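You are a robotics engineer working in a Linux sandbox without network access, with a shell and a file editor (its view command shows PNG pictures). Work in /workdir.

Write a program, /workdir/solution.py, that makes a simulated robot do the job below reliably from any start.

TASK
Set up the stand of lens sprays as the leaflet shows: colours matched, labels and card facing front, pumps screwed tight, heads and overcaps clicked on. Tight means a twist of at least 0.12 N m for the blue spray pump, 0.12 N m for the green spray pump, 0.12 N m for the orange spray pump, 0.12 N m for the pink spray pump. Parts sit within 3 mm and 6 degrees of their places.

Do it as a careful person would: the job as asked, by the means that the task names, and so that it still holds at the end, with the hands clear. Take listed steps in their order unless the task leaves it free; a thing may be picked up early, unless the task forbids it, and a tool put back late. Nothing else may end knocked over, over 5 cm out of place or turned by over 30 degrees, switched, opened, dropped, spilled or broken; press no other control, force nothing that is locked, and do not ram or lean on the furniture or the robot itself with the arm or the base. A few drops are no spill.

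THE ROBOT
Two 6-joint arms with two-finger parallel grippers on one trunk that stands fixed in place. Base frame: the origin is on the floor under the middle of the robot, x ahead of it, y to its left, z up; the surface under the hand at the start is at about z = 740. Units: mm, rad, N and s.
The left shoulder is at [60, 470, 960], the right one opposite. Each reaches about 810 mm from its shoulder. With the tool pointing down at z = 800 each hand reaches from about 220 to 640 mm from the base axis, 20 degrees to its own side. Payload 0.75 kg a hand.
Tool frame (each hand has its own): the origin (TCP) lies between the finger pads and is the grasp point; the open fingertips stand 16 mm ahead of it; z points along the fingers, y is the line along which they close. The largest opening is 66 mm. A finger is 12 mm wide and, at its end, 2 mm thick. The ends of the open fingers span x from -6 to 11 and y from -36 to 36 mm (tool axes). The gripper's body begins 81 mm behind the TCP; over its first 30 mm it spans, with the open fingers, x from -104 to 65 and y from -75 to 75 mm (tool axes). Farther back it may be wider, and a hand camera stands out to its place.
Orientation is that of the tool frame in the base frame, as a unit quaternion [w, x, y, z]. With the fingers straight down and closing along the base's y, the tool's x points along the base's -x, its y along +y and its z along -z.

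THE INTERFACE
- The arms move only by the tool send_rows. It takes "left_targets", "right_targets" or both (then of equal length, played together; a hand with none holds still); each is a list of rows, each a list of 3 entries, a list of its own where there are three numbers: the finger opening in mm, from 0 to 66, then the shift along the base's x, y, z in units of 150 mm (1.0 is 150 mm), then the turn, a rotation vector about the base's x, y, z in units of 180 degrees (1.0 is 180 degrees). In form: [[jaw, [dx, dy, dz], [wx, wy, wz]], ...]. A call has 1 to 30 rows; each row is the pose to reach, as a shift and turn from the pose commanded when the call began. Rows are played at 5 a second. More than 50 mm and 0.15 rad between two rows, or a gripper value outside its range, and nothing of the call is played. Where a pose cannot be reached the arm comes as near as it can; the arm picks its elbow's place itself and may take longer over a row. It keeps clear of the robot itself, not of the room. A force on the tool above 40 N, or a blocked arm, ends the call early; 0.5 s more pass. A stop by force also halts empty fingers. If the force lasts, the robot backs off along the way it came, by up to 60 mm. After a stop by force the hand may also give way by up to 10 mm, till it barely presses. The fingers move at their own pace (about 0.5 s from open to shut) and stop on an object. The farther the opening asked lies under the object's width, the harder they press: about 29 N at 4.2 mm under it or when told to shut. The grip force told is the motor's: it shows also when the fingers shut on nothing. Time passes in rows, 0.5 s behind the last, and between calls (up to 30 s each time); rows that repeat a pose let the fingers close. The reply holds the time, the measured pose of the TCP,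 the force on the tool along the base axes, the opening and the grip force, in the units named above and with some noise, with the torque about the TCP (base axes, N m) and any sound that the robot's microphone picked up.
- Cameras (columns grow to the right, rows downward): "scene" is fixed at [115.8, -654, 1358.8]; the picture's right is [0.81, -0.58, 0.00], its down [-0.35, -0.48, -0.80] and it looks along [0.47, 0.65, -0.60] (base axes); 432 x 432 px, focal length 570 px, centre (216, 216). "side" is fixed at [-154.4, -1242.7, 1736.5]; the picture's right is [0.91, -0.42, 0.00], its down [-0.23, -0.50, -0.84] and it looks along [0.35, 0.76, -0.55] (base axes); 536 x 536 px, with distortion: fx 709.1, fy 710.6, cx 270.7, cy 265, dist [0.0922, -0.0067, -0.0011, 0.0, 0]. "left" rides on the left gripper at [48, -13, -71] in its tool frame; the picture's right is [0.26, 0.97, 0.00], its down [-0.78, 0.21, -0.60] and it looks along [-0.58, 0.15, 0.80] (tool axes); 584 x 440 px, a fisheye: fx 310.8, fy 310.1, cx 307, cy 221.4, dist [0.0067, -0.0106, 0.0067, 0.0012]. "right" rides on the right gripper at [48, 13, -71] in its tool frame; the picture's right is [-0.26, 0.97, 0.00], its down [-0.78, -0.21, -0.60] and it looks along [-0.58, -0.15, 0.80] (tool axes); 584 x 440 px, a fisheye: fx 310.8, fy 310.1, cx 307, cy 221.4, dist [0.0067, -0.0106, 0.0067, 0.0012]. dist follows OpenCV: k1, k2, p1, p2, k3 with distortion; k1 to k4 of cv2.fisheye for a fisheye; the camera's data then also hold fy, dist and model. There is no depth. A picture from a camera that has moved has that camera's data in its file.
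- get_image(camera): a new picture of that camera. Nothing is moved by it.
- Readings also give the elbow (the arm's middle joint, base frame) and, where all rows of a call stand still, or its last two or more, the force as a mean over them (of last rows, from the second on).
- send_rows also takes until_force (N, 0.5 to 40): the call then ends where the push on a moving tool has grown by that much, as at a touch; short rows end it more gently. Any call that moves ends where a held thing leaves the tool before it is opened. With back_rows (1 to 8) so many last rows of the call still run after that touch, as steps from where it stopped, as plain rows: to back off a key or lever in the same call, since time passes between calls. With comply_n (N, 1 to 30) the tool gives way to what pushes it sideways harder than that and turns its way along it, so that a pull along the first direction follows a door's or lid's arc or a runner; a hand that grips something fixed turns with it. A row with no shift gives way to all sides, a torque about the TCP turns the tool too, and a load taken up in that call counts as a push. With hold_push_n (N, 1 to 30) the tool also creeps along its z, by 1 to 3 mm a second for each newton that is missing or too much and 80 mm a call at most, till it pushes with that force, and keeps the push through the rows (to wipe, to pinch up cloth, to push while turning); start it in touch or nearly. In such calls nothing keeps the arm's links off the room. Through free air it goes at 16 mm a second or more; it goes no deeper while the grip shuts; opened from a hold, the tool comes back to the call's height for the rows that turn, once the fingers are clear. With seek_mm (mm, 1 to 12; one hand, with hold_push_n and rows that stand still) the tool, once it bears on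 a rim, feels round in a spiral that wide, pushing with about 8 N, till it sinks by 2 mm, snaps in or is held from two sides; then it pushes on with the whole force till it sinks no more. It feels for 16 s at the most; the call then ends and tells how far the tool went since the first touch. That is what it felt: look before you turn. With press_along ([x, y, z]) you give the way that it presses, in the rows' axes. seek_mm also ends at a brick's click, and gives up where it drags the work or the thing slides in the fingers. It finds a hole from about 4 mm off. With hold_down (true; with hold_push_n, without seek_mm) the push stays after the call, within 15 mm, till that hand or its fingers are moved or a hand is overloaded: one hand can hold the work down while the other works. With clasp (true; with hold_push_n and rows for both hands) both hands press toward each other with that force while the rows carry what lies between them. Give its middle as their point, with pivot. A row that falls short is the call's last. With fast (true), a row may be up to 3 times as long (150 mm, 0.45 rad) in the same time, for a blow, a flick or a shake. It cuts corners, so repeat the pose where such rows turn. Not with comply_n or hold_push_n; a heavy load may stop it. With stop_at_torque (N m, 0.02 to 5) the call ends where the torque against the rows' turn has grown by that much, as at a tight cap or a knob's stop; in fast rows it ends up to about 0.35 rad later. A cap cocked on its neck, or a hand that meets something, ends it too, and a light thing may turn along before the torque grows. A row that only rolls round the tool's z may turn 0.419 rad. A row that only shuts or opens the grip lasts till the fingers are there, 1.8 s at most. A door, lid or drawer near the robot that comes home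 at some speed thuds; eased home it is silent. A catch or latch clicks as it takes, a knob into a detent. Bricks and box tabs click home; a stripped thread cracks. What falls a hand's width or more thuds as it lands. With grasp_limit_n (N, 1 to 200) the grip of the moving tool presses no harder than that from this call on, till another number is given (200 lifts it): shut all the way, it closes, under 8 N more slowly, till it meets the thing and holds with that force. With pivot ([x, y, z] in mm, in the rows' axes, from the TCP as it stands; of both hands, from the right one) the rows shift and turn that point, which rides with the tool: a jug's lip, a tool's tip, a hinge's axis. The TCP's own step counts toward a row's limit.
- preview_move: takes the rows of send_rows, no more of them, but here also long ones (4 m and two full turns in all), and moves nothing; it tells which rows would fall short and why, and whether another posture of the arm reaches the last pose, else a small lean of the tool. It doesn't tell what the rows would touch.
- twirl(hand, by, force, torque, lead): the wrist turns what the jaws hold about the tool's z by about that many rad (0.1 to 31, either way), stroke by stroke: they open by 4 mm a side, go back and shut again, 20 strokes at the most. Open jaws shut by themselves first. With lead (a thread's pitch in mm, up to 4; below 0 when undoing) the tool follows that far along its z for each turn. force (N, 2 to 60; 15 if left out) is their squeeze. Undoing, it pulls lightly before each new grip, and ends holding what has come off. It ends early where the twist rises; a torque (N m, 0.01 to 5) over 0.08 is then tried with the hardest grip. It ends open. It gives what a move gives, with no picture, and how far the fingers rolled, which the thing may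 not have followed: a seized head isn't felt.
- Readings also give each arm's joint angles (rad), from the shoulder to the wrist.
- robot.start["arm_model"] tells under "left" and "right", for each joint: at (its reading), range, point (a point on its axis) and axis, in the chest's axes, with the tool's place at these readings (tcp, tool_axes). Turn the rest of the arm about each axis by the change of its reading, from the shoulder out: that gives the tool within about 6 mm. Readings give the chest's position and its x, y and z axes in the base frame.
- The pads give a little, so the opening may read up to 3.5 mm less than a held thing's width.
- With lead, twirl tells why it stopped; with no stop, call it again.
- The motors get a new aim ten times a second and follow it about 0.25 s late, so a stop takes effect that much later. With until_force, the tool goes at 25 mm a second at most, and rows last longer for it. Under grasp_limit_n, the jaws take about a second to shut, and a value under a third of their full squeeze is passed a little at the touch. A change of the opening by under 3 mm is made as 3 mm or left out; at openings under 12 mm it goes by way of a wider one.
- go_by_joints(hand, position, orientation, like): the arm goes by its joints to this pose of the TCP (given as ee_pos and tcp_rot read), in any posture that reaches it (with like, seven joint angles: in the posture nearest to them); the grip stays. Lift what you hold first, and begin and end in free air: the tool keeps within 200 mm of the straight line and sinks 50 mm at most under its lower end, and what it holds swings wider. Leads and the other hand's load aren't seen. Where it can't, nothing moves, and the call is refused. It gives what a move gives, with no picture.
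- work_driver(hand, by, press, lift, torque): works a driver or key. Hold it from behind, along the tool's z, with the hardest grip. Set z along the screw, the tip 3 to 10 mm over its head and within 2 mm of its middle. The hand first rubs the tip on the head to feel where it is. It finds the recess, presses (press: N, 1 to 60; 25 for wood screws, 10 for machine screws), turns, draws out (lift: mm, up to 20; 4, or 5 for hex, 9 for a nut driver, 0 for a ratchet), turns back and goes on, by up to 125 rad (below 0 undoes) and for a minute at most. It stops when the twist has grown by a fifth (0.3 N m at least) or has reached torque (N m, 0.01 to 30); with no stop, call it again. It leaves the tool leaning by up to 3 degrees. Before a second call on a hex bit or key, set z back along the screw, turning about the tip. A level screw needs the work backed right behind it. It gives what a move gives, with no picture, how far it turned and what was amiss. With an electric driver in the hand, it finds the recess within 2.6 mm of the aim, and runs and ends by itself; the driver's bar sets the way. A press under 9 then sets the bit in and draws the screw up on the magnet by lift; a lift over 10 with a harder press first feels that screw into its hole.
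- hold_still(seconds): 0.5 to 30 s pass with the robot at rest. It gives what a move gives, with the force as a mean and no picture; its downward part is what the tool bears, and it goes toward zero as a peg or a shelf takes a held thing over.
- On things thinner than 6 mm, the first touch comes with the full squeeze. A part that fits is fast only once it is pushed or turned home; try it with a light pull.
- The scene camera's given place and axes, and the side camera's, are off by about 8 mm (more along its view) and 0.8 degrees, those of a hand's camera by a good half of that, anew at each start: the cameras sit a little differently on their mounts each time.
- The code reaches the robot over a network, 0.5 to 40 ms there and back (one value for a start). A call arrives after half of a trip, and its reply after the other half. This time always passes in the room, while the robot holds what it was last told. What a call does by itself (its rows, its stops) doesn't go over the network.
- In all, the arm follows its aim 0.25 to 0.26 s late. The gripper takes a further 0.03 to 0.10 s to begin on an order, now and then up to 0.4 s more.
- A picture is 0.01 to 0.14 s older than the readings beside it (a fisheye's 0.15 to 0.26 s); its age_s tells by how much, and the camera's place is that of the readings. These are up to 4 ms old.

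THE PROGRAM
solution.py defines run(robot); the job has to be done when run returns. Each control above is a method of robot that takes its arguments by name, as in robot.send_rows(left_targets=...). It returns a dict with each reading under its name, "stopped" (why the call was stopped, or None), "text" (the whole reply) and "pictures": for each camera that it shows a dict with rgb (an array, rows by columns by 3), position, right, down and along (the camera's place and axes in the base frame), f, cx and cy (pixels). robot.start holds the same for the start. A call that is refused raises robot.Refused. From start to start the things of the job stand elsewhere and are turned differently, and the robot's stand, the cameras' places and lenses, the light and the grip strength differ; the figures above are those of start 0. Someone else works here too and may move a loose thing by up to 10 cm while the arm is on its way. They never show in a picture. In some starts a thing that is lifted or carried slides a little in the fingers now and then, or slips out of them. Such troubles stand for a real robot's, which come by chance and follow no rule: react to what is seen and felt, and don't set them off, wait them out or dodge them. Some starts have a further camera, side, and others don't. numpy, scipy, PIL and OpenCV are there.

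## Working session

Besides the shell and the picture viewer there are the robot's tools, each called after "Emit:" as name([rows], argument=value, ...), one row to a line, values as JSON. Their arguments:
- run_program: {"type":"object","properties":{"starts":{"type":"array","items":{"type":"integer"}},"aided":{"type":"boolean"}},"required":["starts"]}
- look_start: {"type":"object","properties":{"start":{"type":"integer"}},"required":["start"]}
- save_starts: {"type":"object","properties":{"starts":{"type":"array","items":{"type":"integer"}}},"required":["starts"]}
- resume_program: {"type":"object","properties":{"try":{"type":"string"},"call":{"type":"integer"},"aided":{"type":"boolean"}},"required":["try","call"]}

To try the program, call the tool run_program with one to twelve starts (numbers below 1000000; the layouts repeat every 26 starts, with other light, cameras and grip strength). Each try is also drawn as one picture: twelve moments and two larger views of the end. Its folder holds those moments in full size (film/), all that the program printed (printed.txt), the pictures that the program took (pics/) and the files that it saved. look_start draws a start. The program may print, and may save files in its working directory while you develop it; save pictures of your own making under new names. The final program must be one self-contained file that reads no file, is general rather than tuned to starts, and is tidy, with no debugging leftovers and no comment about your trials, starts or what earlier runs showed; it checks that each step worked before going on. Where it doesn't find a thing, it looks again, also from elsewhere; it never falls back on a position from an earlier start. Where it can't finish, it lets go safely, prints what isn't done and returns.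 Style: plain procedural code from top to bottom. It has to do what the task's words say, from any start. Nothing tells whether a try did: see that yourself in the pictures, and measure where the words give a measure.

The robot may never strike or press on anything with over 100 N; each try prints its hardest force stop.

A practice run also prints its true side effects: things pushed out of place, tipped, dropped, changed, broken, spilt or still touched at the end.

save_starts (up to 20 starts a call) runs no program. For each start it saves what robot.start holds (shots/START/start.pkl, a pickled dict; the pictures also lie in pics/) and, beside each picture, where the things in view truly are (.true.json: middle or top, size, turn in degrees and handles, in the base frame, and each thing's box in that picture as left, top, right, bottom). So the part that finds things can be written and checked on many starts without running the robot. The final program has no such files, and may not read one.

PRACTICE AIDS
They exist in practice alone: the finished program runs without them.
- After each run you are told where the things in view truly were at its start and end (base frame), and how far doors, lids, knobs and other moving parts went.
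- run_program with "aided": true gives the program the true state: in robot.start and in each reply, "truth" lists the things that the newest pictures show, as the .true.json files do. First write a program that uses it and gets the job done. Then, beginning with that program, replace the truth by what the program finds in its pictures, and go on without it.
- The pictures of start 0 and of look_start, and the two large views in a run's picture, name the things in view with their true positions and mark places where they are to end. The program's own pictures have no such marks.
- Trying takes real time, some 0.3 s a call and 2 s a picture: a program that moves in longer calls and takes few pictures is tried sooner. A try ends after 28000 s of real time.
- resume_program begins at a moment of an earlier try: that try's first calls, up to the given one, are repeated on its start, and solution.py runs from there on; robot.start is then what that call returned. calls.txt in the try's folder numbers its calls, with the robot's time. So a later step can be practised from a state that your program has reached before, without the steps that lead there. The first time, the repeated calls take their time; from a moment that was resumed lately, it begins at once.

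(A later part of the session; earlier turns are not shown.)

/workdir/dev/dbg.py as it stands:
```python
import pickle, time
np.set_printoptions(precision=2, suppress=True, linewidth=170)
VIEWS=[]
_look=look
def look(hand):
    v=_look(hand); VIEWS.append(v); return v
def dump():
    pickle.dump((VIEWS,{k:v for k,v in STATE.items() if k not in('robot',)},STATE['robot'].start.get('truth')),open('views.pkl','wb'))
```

```bash
cd /workdir && ls -la . src dev tools runs && cat mk.sh && cat src/a_arm.py src/b_move.py
```

```text
.:
total 68
drwxr-xr-x 10 agent agent  4096 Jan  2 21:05 .
drwxr-xr-x 22 root  root   4096 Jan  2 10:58 ..
drwxr-xr-x  2 agent agent  4096 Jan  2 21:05 __pycache__
drwxr-xr-x  2 agent agent  4096 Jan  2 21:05 dev
-rwxr-xr-x  1 agent agent   109 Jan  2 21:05 mk.sh
drwxr-xr-x  2 agent agent  4096 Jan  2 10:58 pics
drwxr-xr-x  9 agent agent  4096 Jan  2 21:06 runs
drwxr-xr-x 28 agent agent  4096 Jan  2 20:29 shots
-rw-r--r--  1 agent agent 23900 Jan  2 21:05 solution.py
drwxr-xr-x  2 agent agent  4096 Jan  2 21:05 src
drwxr-xr-x  3 agent agent  4096 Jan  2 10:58 start0
drwxr-xr-x  2 agent agent  4096 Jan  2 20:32 tools

dev:
total 52
drwxr-xr-x  2 agent agent 4096 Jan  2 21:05 .
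drwxr-xr-x 10 agent agent 4096 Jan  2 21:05 ..
-rw-r--r--  1 agent agent  311 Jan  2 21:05 dbg.py
-rw-r--r--  1 agent agent 2071 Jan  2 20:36 e1.py
-rw-r--r--  1 agent agent 1610 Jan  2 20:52 e2.py
-rw-r--r--  1 agent agent 2636 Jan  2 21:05 e3.py
-rw-r--r--  1 agent agent 1424 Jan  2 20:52 fitf.py
-rw-r--r--  1 agent agent 2356 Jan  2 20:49 fitk.py
-rw-r--r--  1 agent agent 2744 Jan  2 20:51 fitk2.py
-rw-r--r--  1 agent agent 1630 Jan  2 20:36 k.py
-rw-r--r--  1 agent agent  988 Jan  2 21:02 lib.py
-rw-r--r--  1 agent agent 4365 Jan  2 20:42 sfm.py

runs:
total 36
drwxr-xr-x  9 agent agent 4096 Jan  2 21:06 .
drwxr-xr-x 10 agent agent 4096 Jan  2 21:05 ..
drwxr-xr-x  4 agent agent 4096 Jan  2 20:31 003_start0
drwxr-xr-x  4 agent agent 4096 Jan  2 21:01 004_start0
drwxr-xr-x  4 agent agent 4096 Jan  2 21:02 004_start14
drwxr-xr-x  4 agent agent 4096 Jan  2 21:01 004_start2
drwxr-xr-x  4 agent agent 4096 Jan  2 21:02 004_start24
drwxr-xr-x  4 agent agent 4096 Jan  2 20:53 005_start2
drwxr-xr-x  4 agent agent 4096 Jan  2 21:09 006_start2

src:
total 36
drwxr-xr-x  2 agent agent 4096 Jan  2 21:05 .
drwxr-xr-x 10 agent agent 4096 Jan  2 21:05 ..
-rw-r--r--  1 agent agent 4826 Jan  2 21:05 a_arm.py
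-rw-r--r--  1 agent agent 7146 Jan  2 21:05 b_move.py
-rw-r--r--  1 agent agent 8981 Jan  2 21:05 c_cam.py

tools:
total 12
drwxr-xr-x  2 agent agent 4096 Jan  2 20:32 .
drwxr-xr-x 10 agent agent 4096 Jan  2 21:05 ..
-rw-r--r--  1 agent agent  672 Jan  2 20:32 mont.py
#!/bin/bash
cd /workdir; cat src/[a-y]_*.py dev/dbg.py "$@" > solution.py; python3 -m py_compile solution.py
"""Sets up the stand of lens sprays: bottles, pumps, heads, overcaps and header card."""
import cv2
import numpy as np
from scipy import sparse
from scipy.optimize import least_squares
from scipy.sparse.csgraph import connected_components
from scipy.spatial.transform import Rotation

# ---------------------------------------------------------------- frames and arm geometry
# A pose is a 4 x 4 matrix in the base frame; lengths are in mm, angles in rad.

HANDS = ("left", "right")
SIDE = {"left": -1.0, "right": 1.0}
OTHER = {"left": "right", "right": "left"}
UPPER_ARM, FOREARM, TOOL_LENGTH, ELBOW_BEND = 305.85, 300.0, 199.7, 0.196
TOOL_AXES = np.array([[0.0, 0, 1], [0, 1, 0], [-1, 0, 0]])
JOINT_LOW = np.array([-1.2, -1.0, 0.44, -2.0, 0.25, -2.95])
JOINT_HIGH = np.array([2.6, 1.2, 2.75, 2.0, 2.1, 2.95])
UP = np.array([0.0, 0, 1])
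DEG = np.pi / 180

STATE = {}


class Failed(Exception):
    """A step could not be done."""


def turn(axis, angle):
    """Rotation matrices about the x (0), y (1) or z (2) axis."""
    angle = np.asarray(angle, float)
    i, j = (axis + 1) % 3, (axis + 2) % 3
    rot = np.zeros(angle.shape + (3, 3))
    rot[..., axis, axis] = 1
    rot[..., i, i] = rot[..., j, j] = np.cos(angle)
    rot[..., j, i] = np.sin(angle)
    rot[..., i, j] = -np.sin(angle)
    return rot


def pose(place=(0, 0, 0), rot=np.eye(3)):
    place = np.asarray(place, float)
    frame = np.zeros(np.broadcast_shapes(place.shape[:-1], rot.shape[:-2]) + (4, 4))
    frame[..., :3, :3], frame[..., :3, 3], frame[..., 3, 3] = rot, place, 1
    return frame


def inverse(frame):
    return np.linalg.inv(frame)


def moved(frame, shift):
    return pose(frame[..., :3, 3] + shift, frame[..., :3, :3])


def apply(frame, points):
    return np.asarray(points, float) @ frame[..., :3, :3].swapaxes(-1, -2) + (
        frame[..., None, :3, 3] if np.ndim(points) > 1 else frame[..., :3, 3])


def rotvec(rot):
    return Rotation.from_matrix(rot).as_rotvec()


def spin(vector):
    return Rotation.from_rotvec(vector).as_matrix()


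def norm(vectors):
    return np.linalg.norm(vectors, axis=-1)


def unit(vectors):
    return vectors / (norm(vectors)[..., None] + 1e-12)


def wrap(angle):
    return (angle + np.pi) % (2 * np.pi) - np.pi


def aimed(heading, pitch, roll=0.0):
    """Tool axes with the fingers pointing along a heading and pitched down."""
    return turn(2, heading) @ turn(1, pitch) @ turn(0, roll) @ TOOL_AXES


def shoulder(hand):
    return np.array([60.0, -470 * SIDE[hand], 960])


def linkage(hand, q):
    """Tool pose, joint places and joint axes for one or many sets of six joint angles."""
    side, q = SIDE[hand], np.moveaxis(np.asarray(q, float), -1, 0)
    waist = turn(2, side * q[0])
    base = shoulder(hand) + 0 * waist[..., 2]
    elbow = base + (waist @ turn(1, q[1] + ELBOW_BEND))[..., 2] * UPPER_ARM
    fore = waist @ turn(1, q[1] + q[2] - np.pi / 2)
    wrist = elbow + fore[..., 0] * FOREARM
    bent = fore @ turn(0, side * q[3]) @ turn(1, q[4])
    tool = pose(wrist + bent[..., 0] * TOOL_LENGTH, bent @ turn(0, side * q[5]) @ TOOL_AXES)
    places = np.stack([base, base, elbow, wrist, wrist, wrist], -2)
    axes = np.stack([side * waist[..., 2], waist[..., 1], waist[..., 1],
                     side * fore[..., 0], bent[..., 1], side * bent[..., 0]], -2)
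    return tool, places, axes


def forward(hand, q):
    return linkage(hand, q)[0]


def jacobian(hand, q, point):
    """Shift of a point on the tool and turn of the tool for each joint's turn."""
    _, places, axes = linkage(hand, q)
    return np.vstack([np.cross(axes, point - places).T, axes.T])


def solve_joints(hand, tool):
    """Joint angles for one or many tool poses; a pose out of reach gives a straight elbow."""
    side, rot = SIDE[hand], tool[..., :3, :3]
    wrist = tool[..., :3, 3] - rot[..., 2] * TOOL_LENGTH - shoulder(hand)
    cosine = (norm(wrist) ** 2 - UPPER_ARM ** 2 - FOREARM ** 2) / (2 * UPPER_ARM * FOREARM)
    bend = np.arccos(np.clip(cosine, -1, 1))
    waist = np.arctan2(wrist[..., 1], wrist[..., 0])
    lean = np.arctan2(norm(wrist[..., :2]), wrist[..., 2]) - np.arctan2(
        FOREARM * np.sin(bend), UPPER_ARM + FOREARM * np.cos(bend))
    rest = (turn(2, waist) @ turn(1, lean + bend - np.pi / 2)).swapaxes(-1, -2) @ rot @ TOOL_AXES.T
    return np.stack([side * waist, lean - ELBOW_BEND, bend + ELBOW_BEND,
                     side * np.arctan2(rest[..., 1, 0], -rest[..., 2, 0]),
                     np.arccos(np.clip(rest[..., 0, 0], -1, 1)),
                     side * np.arctan2(rest[..., 0, 1], rest[..., 0, 2])], -1)


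def joint_room(hand, tool):
    """How far the joint nearest to its limit is from it (below 0: out of reach)."""
    q = solve_joints(hand, tool) - STATE["offset"][hand]
    return np.minimum(q - JOINT_LOW, JOINT_HIGH - q).min(-1)


# ---------------------------------------------------------------- moving the soft arms
# Joint angles here are true ones: the reading plus the calibrated offset. The motors' aim
# lies beyond them by the sag under gravity, the friction and a bias that is learnt on the way.

FRICTION = np.array([0.001, 0.012, 0.005, 0.002, 0.002, 0.002])
STIFFNESS = np.array([400.0, 250, 220, 150, 100, 20]) * 1000


def call(name, **arguments):
    try:
        reply = getattr(STATE["robot"], name)(**arguments)
    except STATE["robot"].Refused as refusal:
        raise Failed(f"{name} was refused: {refusal}")
    if "left_ee_pos" in reply:
        STATE["reading"] = reply
    return reply


def read_arm(hand, reading):
    """Joint angles and tool pose as the motors report them."""
    q = np.array(reading[hand + "_joint angles"], float)[[0, 1, 3, 4, 5, 6]]
    return q, pose(reading[hand + "_ee_pos"], forward(hand, q)[:3, :3])


def joints(hand):
    return read_arm(hand, STATE["reading"])[0] + STATE["offset"][hand]


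def tool_pose(hand, reading=None):
    q, tool = read_arm(hand, reading or STATE["reading"])
    return moved(forward(hand, q + STATE["offset"][hand]), tool[:3, 3] - forward(hand, q)[:3, 3])


def opening(hand):
    return STATE["reading"][hand + "_grip_width"]


def sag(hand, q):
    tool, _, axes = linkage(hand, q)
    lever = axes @ np.cross(tool[:3, 2], -UP)
    fore = np.cos(q[1] + q[2] - np.pi / 2)
    return np.array([0, 16 * (np.sin(q[1] + ELBOW_BEND) + 0.6 * fore + 0.15 * lever[1]),
                     7 * (fore + 0.25 * lever[2]), 10 * lever[3], 6 * lever[4], 0]) / 1000


def play(hand, aims, jaw=None, pace=30.0, rest=0, **options):
    """Takes the motors' aim through joint angles, at so many mm a row."""
    if jaw is not None:
        STATE["jaw"][hand] = float(np.clip(jaw, 0, 66))
    path = [STATE["aim"][hand]]
    for aim in aims:
        line = np.linspace(path[-1], aim, 9)
        tools = forward(hand, line)
        turns = norm(rotvec(tools[1:, :3, :3] @ tools[:-1, :3, :3].swapaxes(1, 2)))
        rows = max(8 * norm(np.diff(tools[:, :3, 3], axis=0)).max() / pace, 8 * turns.max() / 0.12,
                   np.abs(aim - path[-1]).max() / 0.15, 1)
        path += list(np.linspace(path[-1], aim, int(np.ceil(rows)) + 1)[1:])
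    path, text = path[1:] + [path[-1]] * rest, ""
    for part in np.array_split(np.array(path), (len(path) + 23) // 24):
        begin, tools = forward(hand, STATE["aim"][hand]), forward(hand, part)
        shifts = (tools[:, :3, 3] - begin[:3, 3]) / 150
        turns = rotvec(tools[:, :3, :3] @ begin[:3, :3].T) / np.pi
        rows = [[STATE["jaw"][hand], s.tolist(), t.tolist()] for s, t in zip(shifts, turns)]
        reply = call("send_rows", **{hand + "_targets": rows}, **options)
        text += reply["text"]
        if reply["stopped"] or "out of reach" in reply["text"]:
            resume(hand)
            raise Failed(f"the {hand} arm was stopped: {reply['stopped'] or 'out of reach'}")
        STATE["aim"][hand] = part[-1]
    return text


def resume(hand):
    """Gives the motors a known aim, at the place where the arm is."""
    q = joints(hand)
    aim = q - STATE["offset"][hand] - sag(hand, q)
    aim[2] = max(aim[2], 0.3)
    tool = forward(hand, aim)
    call("go_by_joints", hand=hand, position=tool[:3, 3].tolist(),
         orientation=np.roll(Rotation.from_matrix(tool[:3, :3]).as_quat(), 1).tolist(),
         like=np.insert(aim, 2, 0).tolist())
    STATE["aim"][hand], STATE["drag"][hand], STATE["bias"][hand] = aim, np.zeros(6), np.zeros(6)


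def drive(hand, path, force=None, point=None, **options):
    """Goes through true joint angles; with a force, the arm leans on a point with it."""
    aims, last, drag = [], joints(hand), STATE["drag"][hand]
    for q in path:
        drag = np.where(np.abs(q - last) > 0.0012, np.sign(q - last), drag)
        aim = q - STATE["offset"][hand] - sag(hand, q) + FRICTION * drag + STATE["bias"][hand]
        if force is not None:
            aim = aim + jacobian(hand, q, point)[:3].T @ force / STIFFNESS
        aims.append(aim)
        last = q
    STATE["drag"][hand] = drag
    return play(hand, aims, **options)


def learn_bias(hand):
    """After a move in free air: what the aim holds beyond sag and friction."""
    q = joints(hand)
    bias = STATE["aim"][hand] - q + STATE["offset"][hand] + sag(hand, q) - FRICTION * STATE["drag"][hand]
    STATE["bias"][hand] = np.clip(bias, -0.035, 0.035)


def line_to(hand, goal, step=12.0):
    """Joint angles along the straight way to a tool pose."""
    begin = tool_pose(hand)
    shift, twist = goal[:3, 3] - begin[:3, 3], rotvec(goal[:3, :3] @ begin[:3, :3].T)
    share = np.linspace(0, 1, int(max(norm(shift) / step, norm(twist) / 0.1)) + 2)[1:, None]
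    tools = pose(begin[:3, 3] + share * shift, spin(share * twist) @ begin[:3, :3])
    if joint_room(hand, tools).min() < -0.1:
        raise Failed(f"the {hand} arm cannot reach along its way")
    return solve_joints(hand, tools)


def slide(hand, goal, step=12.0, **options):
    text = drive(hand, line_to(hand, goal, step), **options)
    learn_bias(hand)
    return text


def fine_step(hand, goal, spot, slack):
    """Joint angles that bring a spot of the tool to its goal, sparing the sticky big joints."""
    q, tool = joints(hand), tool_pose(hand)
    point = apply(tool, spot)
    weight = np.r_[3, 3, 1 / slack, np.full(3, 70.0)]
    error = np.r_[apply(goal, spot) - point, rotvec(goal[:3, :3] @ tool[:3, :3].T)] * weight
    slopes = jacobian(hand, q, point) * weight[:, None]
    best = (np.inf, None)
    for choice in range(8):
        used = np.array([choice & 1, choice & 2, choice & 4, 1, 1, 1], bool)
        change, part = np.zeros(6), slopes[:, used]
        change[used] = np.linalg.solve(part.T @ part + 150 * np.eye(used.sum()), part.T @ error)
        back = change[:3] * STATE["drag"][hand][:3] < 0
        cost = ((slopes @ change - error) ** 2).sum() + 150 * change @ change + (
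            used[:3] @ (2.0, 0.5, 1.0) + back @ (0.5, 6.0, 2.0))
        best = min(best, (cost, change), key=lambda pair: pair[0])
    return q + best[1]


def settle(hand, goal, spot=(0, 0, 0), within=0.5, slack=1.0, tries=10):
    """Corrects in small steps till a spot of the tool is at its goal; returns what is left."""
    for attempt in range(tries + 1):
        tool = tool_pose(hand)
        miss = apply(goal, spot) - apply(tool, spot)
        if attempt == tries or (norm(miss[:2]) < within and abs(miss[2]) < slack
                                and norm(rotvec(goal[:3, :3] @ tool[:3, :3].T)) < 1.5 * DEG):
            return miss
        drive(hand, [fine_step(hand, goal, spot, slack)], pace=4.0)
        learn_bias(hand)


def set_jaw(hand, jaw, **options):
    return play(hand, [], jaw=jaw, rest=3, **options)


def take_over(robot):
    STATE.update(robot=robot, reading=robot.start, things={})
    for name, size in (("offset", 6), ("mount", 6), ("aim", 6), ("drag", 6), ("bias", 6)):
        STATE[name] = {hand: np.zeros(size) for hand in HANDS}
    STATE["jaw"] = {hand: 66.0 for hand in HANDS}
    for hand in HANDS:
        resume(hand)
```

```bash
cd /workdir && cat src/c_cam.py dev/dbg.py dev/lib.py dev/e3.py tools/mont.py
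```

```text
# ---------------------------------------------------------------- cameras

def make_view(hand, picture, reading):
    """A hand camera's picture together with the arm's readings at that moment."""
    q, tool = read_arm(hand, reading)
    left, _, right = np.linalg.svd(np.array([picture["right"], picture["down"], picture["along"]]).T)
    view = {"hand": hand, "rgb": np.asarray(picture["rgb"], np.uint8), "q": q,
            "slip": tool[:3, 3] - forward(hand, q)[:3, 3],
            "mount": inverse(tool) @ pose(picture["position"], left @ right),
            "focal": np.array([picture["f"], picture["fy"]]),
            "middle": np.array([picture["cx"], picture["cy"]]), "dist": np.asarray(picture["dist"]),
            "hands": {h: (tool_pose(h, reading), reading[h + "_grip_width"]) for h in HANDS}}
    place_view(view, STATE["offset"][hand], STATE["mount"][hand])
    return view


def camera_pose(view, offset, mount):
    tool = moved(forward(view["hand"], view["q"] + offset), view["slip"])
    return tool, tool @ pose(view["mount"][:3, 3] + mount[:3], spin(mount[3:]) @ view["mount"][:3, :3])


def place_view(view, offset, mount):
    tool, view["eye"] = camera_pose(view, offset, mount)
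    view["hands"][view["hand"]] = (tool, view["hands"][view["hand"]][1])


def look(hand):
    picture = call("get_image", camera=hand)["pictures"][hand]
    return make_view(hand, picture, STATE["reading"])


def bent_angle(view, angle):
    k = view["dist"]
    return 1 + angle ** 2 * (k[0] + angle ** 2 * (k[1] + angle ** 2 * (k[2] + angle ** 2 * k[3])))


def project(view, points):
    """Pixels of points of the base frame."""
    local = (points - view["eye"][:3, 3]) @ view["eye"][:3, :3]
    angle = np.minimum(np.arctan2(norm(local[..., :2]), local[..., 2]), 1.5)
    return view["middle"] + view["focal"] * unit(local[..., :2]) * (angle * bent_angle(view, angle))[..., None]


def local_rays(view, pixels):
    flat = (np.asarray(pixels, float) - view["middle"]) / view["focal"]
    angle = norm(flat)
    for _ in range(5):
        angle = norm(flat) / bent_angle(view, angle)
    return np.concatenate([unit(flat) * np.sin(angle)[..., None], np.cos(angle)[..., None]], -1)


def rays(view, pixels):
    return local_rays(view, pixels) @ view["eye"][:3, :3].T


def on_level(view, pixels, height):
    """Where the rays through pixels meet a level plane."""
    ray, eye = rays(view, pixels), view["eye"][:3, 3]
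    return eye + ray * ((height - eye[2]) / np.minimum(ray[..., 2], -1e-3))[..., None]


def in_picture(view, pixels, margin=2):
    rows, columns = view["rgb"].shape[:2]
    return ((pixels >= margin) & (pixels <= (columns - 1 - margin, rows - 1 - margin))).all(-1) & (
        norm((pixels - view["middle"]) / view["focal"]) < 1.05)


def sample(image, pixels):
    """Interpolated values of an image at pixels."""
    flat = np.asarray(pixels, np.float32).reshape(-1, 2)
    padded = np.resize(flat, (len(flat) // 1000 + 1, 1000, 2))
    values = cv2.remap(image, padded, None, cv2.INTER_LINEAR)
    return values.reshape((-1,) + image.shape[2:])[:len(flat)].reshape(np.shape(pixels)[:-1] + image.shape[2:])


# ---------------------------------------------------------------- self-calibration
# The readings are off by an angle at each joint, and each camera sits a little askew.
# Both are found by bundle adjustment over picture features seen from many postures.

def feature_tracks(views):
    """For features seen in three pictures or more: picture number, feature number and ray."""
    sift = cv2.SIFT_create(nfeatures=1200, contrastThreshold=0.015)
    pixels, marks = [], []
    for view in views:
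        points, described = sift.detectAndCompute(cv2.cvtColor(view["rgb"], cv2.COLOR_RGB2GRAY), None)
        pixels.append(np.array([point.pt for point in points]) - 0.25)
        marks.append(np.sqrt(described / described.sum(1, keepdims=True)))
    first = np.cumsum([0] + [len(p) for p in pixels])
    world = [rays(view, p) for view, p in zip(views, pixels)]
    links = []
    for i in range(len(views)):
        for j in range(i):
            gap = np.sqrt(np.maximum(2 - 2 * marks[i] @ marks[j].T, 0))
            b, two = gap.argmin(1), np.partition(gap, 1, axis=1)
            a = np.nonzero((two[:, 0] < 0.72 * two[:, 1]) & (gap.argmin(0)[b] == np.arange(len(b))))[0]
            b = b[a]
            base = unit(views[i]["eye"][:3, 3] - views[j]["eye"][:3, 3])
            across = np.abs((unit(np.cross(base, world[i][a])) * world[j][b]).sum(1))
            keep = (across < 0.1) & (norm(pixels[i][a] - pixels[j][b]) > 4)
            if keep.sum() >= 10:
                links.append(np.c_[a + first[i], b + first[j]][keep])
    if not links:
        raise Failed("the pictures have too little in common to calibrate the arms")
    links = np.vstack(links)
    graph = sparse.coo_matrix((np.ones(len(links)), links.T), shape=(first[-1],) * 2)
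    track = connected_components(graph, directed=False)[1]
    shot = np.repeat(np.arange(len(views)), np.diff(first))
    counts = np.zeros((track.max() + 1, len(views)), int)
    np.add.at(counts, (track, shot), 1)
    keep = ((counts.sum(1) >= 3) & (counts.max(1) == 1))[track]
    seen = np.vstack([local_rays(view, p) for view, p in zip(views, pixels)])
    return shot[keep], np.unique(track[keep], return_inverse=True)[1], seen[keep]


def calibrate(views):
    """Finds joint offsets and camera mounts; returns the features' places in the base frame."""
    shot, track, seen = feature_tracks(views)
    count, total = len(views), track.max() + 1
    spread = np.r_[np.tile([.012, .008, .008, .03, .025, .03, 2.5, 2.5, 4, .008, .008, .008], 2),
                   np.tile([.25, .25, .25, .0008, .0008, .0008], count)]
    unknown = np.zeros(len(spread))

    def eye(number, values):
        own = values[12 * HANDS.index(views[number]["hand"]):][:12]
        frame = camera_pose(views[number], own[:6], own[6:])[1]
        wobble = values[24 + 6 * number:][:6]
        return pose(frame[:3, 3] + wobble[:3], spin(wobble[3:]) @ frame[:3, :3])

    for step in range(22):
        eyes = np.array([eye(i, unknown) for i in range(count)])
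        chain = np.zeros((6 * count, len(unknown)))
        chain[:, 24:] = np.eye(6 * count)
        for i in range(count):
            for k in 12 * HANDS.index(views[i]["hand"]) + np.arange(12):
                nudged = eye(i, unknown + 1e-5 * (np.arange(len(unknown)) == k))
                chain[6 * i:6 * i + 6, k] = np.r_[nudged[:3, 3] - eyes[i, :3, 3],
                                                  rotvec(nudged[:3, :3] @ eyes[i, :3, :3].T)] / 1e-5
        origin, ray = eyes[shot, :3, 3], np.einsum("nij,nj->ni", eyes[shot, :3, :3], seen)
        across = np.eye(3) - ray[:, :, None] * ray[:, None]
        scale, weight = max(0.05 * 0.75 ** step, 0.0015), np.ones(len(shot))
        for _ in range(4):
            hold, pull = np.zeros((total, 3, 3)) + 1e-12 * np.eye(3), np.zeros((total, 3))
            np.add.at(hold, track, across * weight[:, None, None])
            np.add.at(pull, track, np.einsum("nij,nj->ni", across, origin) * weight[:, None])
            points = np.linalg.solve(hold, pull[..., None])[..., 0]
            far, miss = norm(points[track] - origin), unit(points[track] - origin) - ray
            trust = (far > 80) / (1 + (norm(miss) / scale) ** 2) ** 2
            weight = trust / (far + 1) ** 2 + 1e-12
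        root = np.sqrt(trust)[:, None, None] / max(scale, 0.002)
        by_point = across / (far[:, None, None] + 1) * root
        by_eye = np.concatenate([-by_point, -np.cross(ray[:, None], np.eye(3)) * root], 2)
        lines = np.arange(len(shot) + 1)
        of_eye = sparse.bsr_matrix((by_eye, shot, lines), shape=(3 * len(shot), 6 * count)).tocsr()
        of_point = sparse.bsr_matrix((by_point, track, lines), shape=(3 * len(shot), 3 * total)).tocsr()
        blocks = np.zeros((total, 3, 3)) + 1e-6 * np.eye(3)
        np.add.at(blocks, track, by_point.swapaxes(1, 2) @ by_point)
        loose = sparse.bsr_matrix((np.linalg.inv(blocks), np.arange(total), np.arange(total + 1))).tocsr()
        mixed, error = of_eye.T @ of_point, (miss * root[:, 0]).ravel()
        normal = chain.T @ (of_eye.T @ of_eye - mixed @ loose @ mixed.T).toarray() @ chain
        slope = chain.T @ (of_eye.T @ error - mixed @ (loose @ (of_point.T @ error)))
        unknown -= np.linalg.solve(normal + np.diag(spread ** -2.0), slope + unknown / spread ** 2)
    good = norm(miss) < 0.004
    for number, hand in enumerate(HANDS):
        if good[np.array([view["hand"] == hand for view in views])[shot]].sum() < 200:
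            raise Failed(f"the {hand} arm could not be calibrated")
        STATE["offset"][hand], STATE["mount"][hand] = np.split(unknown[12 * number:][:12], 2)
    for number, view in enumerate(views):
        place_view(view, STATE["offset"][view["hand"]], STATE["mount"][view["hand"]])
        view["eye"] = eye(number, unknown)
    return points[np.bincount(track, good) >= 3]


import pickle, time
np.set_printoptions(precision=2, suppress=True, linewidth=170)
VIEWS=[]
_look=look
def look(hand):
    v=_look(hand); VIEWS.append(v); return v
def dump():
    pickle.dump((VIEWS,{k:v for k,v in STATE.items() if k not in('robot',)},STATE['robot'].start.get('truth')),open('views.pkl','wb'))
import pickle,time,sys,glob
exec(''.join(open(f).read() for f in sorted(glob.glob('/workdir/src/[a-y]_*.py'))))
np.set_printoptions(precision=2,suppress=True,linewidth=170)
def grid(ims,cols,out='/tmp/m.png'):
    h=max(i.shape[0] for i in ims);w=max(i.shape[1] for i in ims)
    W=np.zeros((h*((len(ims)+cols-1)//cols),w*cols,3),np.uint8)
    for k,i in enumerate(ims): W[h*(k//cols):h*(k//cols)+i.shape[0],w*(k%cols):w*(k%cols)+i.shape[1]]=i
    cv2.imwrite(out,W[...,::-1])
def crop(v,centre,half,size=300,pts=(),gamma=1.0,text=None):
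    s=size/(2*half); c=np.asarray(centre,float)
    M=np.array([[-s,0,size/2+s*c[0]],[0,-s,size/2+s*c[1]]])
    im=cv2.warpAffine(v['rgb'],M,(size,size),flags=cv2.INTER_CUBIC)
    if gamma!=1: im=((im/255.)**gamma*255).astype(np.uint8)
    for P,col in pts:
        for p in np.reshape(P,(-1,2)): cv2.circle(im,tuple(np.round((M@[*p,1])*8).astype(int)),8,col,-1,shift=3)
    if text: cv2.putText(im,str(text),(2,12),0,0.45,(255,255,0))
    return im
SURVEY=[(300,330,950,0,100,0),(420,340,940,-35,80,25),(490,210,970,-35,55,-25),(470,60,940,-15,60,35),(370,30,920,-30,95,-25),(290,130,1010,5,75,20),(270,0,930,-15,105,40),(400,170,920,-5,85,-50),(330,230,900,-30,60,0)]
def goto(hand,T,**k):
    drive(hand,[solve_joints(hand,T)],rest=1,**k); learn_bias(hand)
def park(hand): goto(hand,pose([280,-400*SIDE[hand],1000],aimed(0,90*DEG)))
def run(robot):
    take_over(robot)
    for h in HANDS:
        park(OTHER[h]); s=-SIDE[h]
        for x,y,z,a,p,r in SURVEY:
            T=pose([x,s*y-30*(s<0),z],aimed(s*a*DEG,p*DEG,s*r*DEG)); print(h,solve_joints(h,T),joint_room(h,T))
            goto(h,T); print('  err',tool_pose(h)[:3,3]-T[:3,3],STATE['bias'][h]*1000); look(h)
    t=time.time(); calibrate(list(VIEWS)); print('cal',time.time()-t,STATE['offset'],STATE['mount'])
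    h='right'
    rng=np.random.default_rng(0)
    for p,R in (([480,0,900],aimed(.7,55*DEG)),([400,-200,850],aimed(.2,85*DEG)),([520,60,910],aimed(.8,42*DEG))):
        T=pose(p,R); goto(h,moved(T,[0,0,25])); slide(h,T)
        for i in range(8):
            c=STATE['reading']['clock']; m=settle(h,T,within=0.4); print('settle',m,round(STATE['reading']['clock']-c,1),rotvec(T[:3,:3]@tool_pose(h)[:3,:3].T)/DEG)
            T=moved(T,np.r_[rng.normal(0,1.5,2),-3*(i%2)])
    goto('right',pose([390,-130,930],aimed(0,90*DEG)))
    goto('left',pose([380,70,985],aimed(-85*DEG,38*DEG)))
    for jaw,rolls in ((66,(0,90)),(25,(135,90,45,0,-45,-85))):
        for a in rolls:
            goto('right',pose([390,-130,930],aimed(a*DEG,90*DEG)),jaw=jaw); look('left')
    park('left')
    card=np.array([t['centre'] for t in robot.start['truth'] if 'card' in t['name']][0])
    # stiffness: press on the rack top with shut fingers
    for h,p,R in(('right',card+[-115,-160,0],aimed(.75,55*DEG)),):
        p[2]=805; T=pose(p,R); goto(h,moved(T,[0,0,90]),jaw=0); slide(h,T); settle(h,T)
        slide(h,moved(T,[0,0,-6])); drive(h,line_to(h,moved(T,[0,0,-12])),rest=3); q=joints(h); T0=tool_pose(h); tip=apply(T0,[5,0,15])
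        print('touch',T0[:3,3]-p,tip)
        for F in(0,3,6,10,15,20,25,30,20,10,0):
            drive(h,[q],force=-F*UP,point=tip,rest=3,pace=8); r=STATE['reading']
            J=jacobian(h,joints(h),tool_pose(h)[:3,3]); tau=J.T@np.r_[np.array(r[h+'_mean force'])/1000,np.array(r[h+'_ft_torque'])/1000*1000/1000*1000]*1.0
            print(F,r[h+'_mean force'],r[h+'_ft_torque'],apply(tool_pose(h),[5,0,15])-tip,(joints(h)-q)*1000,(STATE['aim'][h]+STATE['offset'][h]-joints(h))*1000,J[:3].T@r[h+'_mean force']/1000+J[3:].T@r[h+'_ft_torque']); look(h)
        slide(h,moved(T,[0,0,60]))
    dump()
import sys
from PIL import Image, ImageDraw
# usage: mont.py out cols scale rot files...
out,cols,scale,rot=sys.argv[1],int(sys.argv[2]),float(sys.argv[3]),int(sys.argv[4])
fs=sys.argv[5:]
ims=[]
for f in fs:
    im=Image.open(f).convert('RGB')
    if rot and ('left' in f or 'right' in f or rot==2): im=im.rotate(180)
    im=im.resize((int(im.width*scale),int(im.height*scale)),Image.BICUBIC)
    ImageDraw.Draw(im).text((3,3),f.split('/')[-1],fill=(255,255,0))
    ims.append(im)
w=max(i.width for i in ims);h=max(i.height for i in ims)
W=Image.new('RGB',(w*cols,h*((len(ims)+cols-1)//cols)))
for i,im in enumerate(ims): W.paste(im,(w*(i%cols),h*(i//cols)))
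W.save(out)
```

```bash
cd /workdir && ls runs/006_start2 runs/006_start2/pics runs/004_start2 && python3 tools/mont.py /tmp/m.png 4 0.7 1 $(ls runs/006_start2/pics/*.png | tail -n +1 | head -20) && cat shots/2/pics/*scene.true.json | head -c 2500
```

```text
runs/004_start2:
calls.txt
film
film.png
log.pkl
pics
printed.txt
sfm.pkl
solution.py
views.pkl

runs/006_start2:
calls.txt
film
film.png
pics
printed.txt
solution.py

runs/006_start2/pics:
000_left.json
000_left.png
000_right.json
000_right.png
000_scene.json
000_scene.png
000_side.json
000_side.png
006_left.json
006_left.png
008_left.json
008_left.png
011_left.json
011_left.png
013_left.json
013_left.png
015_left.json
015_left.png
018_left.json
018_left.png
020_left.json
020_left.png
023_left.json
023_left.png
025_left.json
025_left.png
029_right.json
029_right.png
031_right.json
031_right.png
034_right.json
034_right.png
036_right.json
036_right.png
038_right.json
038_right.png
041_right.json
041_right.png
043_right.json
043_right.png
046_right.json
046_right.png
048_right.json
048_right.png
237_left.json
237_left.png
239_left.json
239_left.png
242_left.json
242_left.png
244_left.json
244_left.png
246_left.json
246_left.png
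248_left.json
248_left.png
250_left.json
250_left.png
252_left.json
252_left.png
268_right.json
268_right.png
270_right.json
270_right.png
272_right.json
272_right.png
274_right.json
274_right.png
276_right.json
276_right.png
278_right.json
278_right.png
281_right.json
281_right.png
{"time_s": 0.0, "things": [{"name": "blue atomiser bottle", "centre": [365.0, 283.0, 786.0], "size": [34.0, 34.0, 74.0], "yaw": 0.0, "tilt": 0, "foot_top_z": [749.0, 823.0], "box": [244, 178, 264, 216]}, {"name": "green atomiser bottle", "centre": [292.0, 37.0, 786.0], "size": [34.0, 34.0, 74.0], "yaw": -28.0, "tilt": 0, "foot_top_z": [749.0, 823.0], "box": [163, 216, 190, 263]}, {"name": "orange atomiser bottle", "centre": [311.0, 121.0, 786.0], "size": [34.0, 34.0, 74.0], "yaw": 6.0, "tilt": 0, "foot_top_z": [749.0, 823.0], "box": [192, 201, 214, 244]}, {"name": "pink atomiser bottle", "centre": [482.0, 304.0, 786.0], "size": [34.0, 34.0, 74.0], "yaw": 22.0, "tilt": 0, "foot_top_z": [749.0, 823.0], "box": [301, 181, 322, 219]}, {"name": "header card", "centre": [590.0, 180.0, 835.0], "size": [220.0, 3.0, 170.0], "yaw": -90.0, "tilt": 2, "foot_top_z": [750.0, 920.0], "box": [354, 141, 371, 265]}, {"name": "blue spray pump", "centre": [588.0, -115.0, 795.0], "size": [25.0, 25.0, 80.0], "yaw": -90.0, "tilt": 0, "foot_top_z": [755.0, 835.0], "box": [331, 279, 352, 305]}, {"name": "blue spray head", "centre": [443.0, -235.0, 756.0], "size": [14.0, 14.0, 14.0], "yaw": -90.0, "tilt": 0, "foot_top_z": [749.0, 763.0], "box": [201, 355, 213, 371]}, {"name": "blue overcap", "centre": [383.0, -170.0, 762.0], "size": [22.0, 22.0, 27.0], "yaw": -90.0, "tilt": 0, "foot_top_z": [749.0, 776.0], "box": [173, 309, 190, 335]}, {"name": "green spray pump", "centre": [588.0, -235.0, 795.0], "size": [25.0, 25.0,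 80.0], "yaw": -90.0, "tilt": 0, "foot_top_z": [755.0, 835.0], "box": [317, 330, 341, 360]}, {"name": "green spray head", "centre": [503.0, -235.0, 756.0], "size": [14.0, 14.0, 14.0], "yaw": -90.0, "tilt": 0, "foot_top_z": [749.0, 763.0], "box": [248, 364, 261, 381]}, {"name": "green overcap", "centre": [337.0, -186.0, 760.0], "size": [22.0, 22.0, 27.0], "yaw": 117.0, "tilt": 90, "foot_top_z": [749.0, 771.0], "box": [137, 312, 154, 336]}, {"name": "orange spray pump", "centre": [588.0, -55.0, 795.0], "size": [25.0, 25.0, 80.0], "yaw": -90.0, "tilt": 0, "foot_top_z": [755.0, 835.0], "box": [337, 260, 356, 283]}, {"name": "orange spray head", "centre": [458.0, -179.0, 756.0], "size": [14.0, 14.0, 14.0], "yaw": 2.0, "tilt": 0, "foot_top_z": [749.0, 763.0], "box": [226, 332, 237, 347]}, {"name": "orange overcap", "centre": [383.0, -235.0, 762.0], "size": [22.0, 22.0, 27.0], "yaw": -90.0, "tilt": 0, "foot_top_z": [749.0, 776.0], "box": [153, 336, 171, 364]}, {"name": "pink s
```

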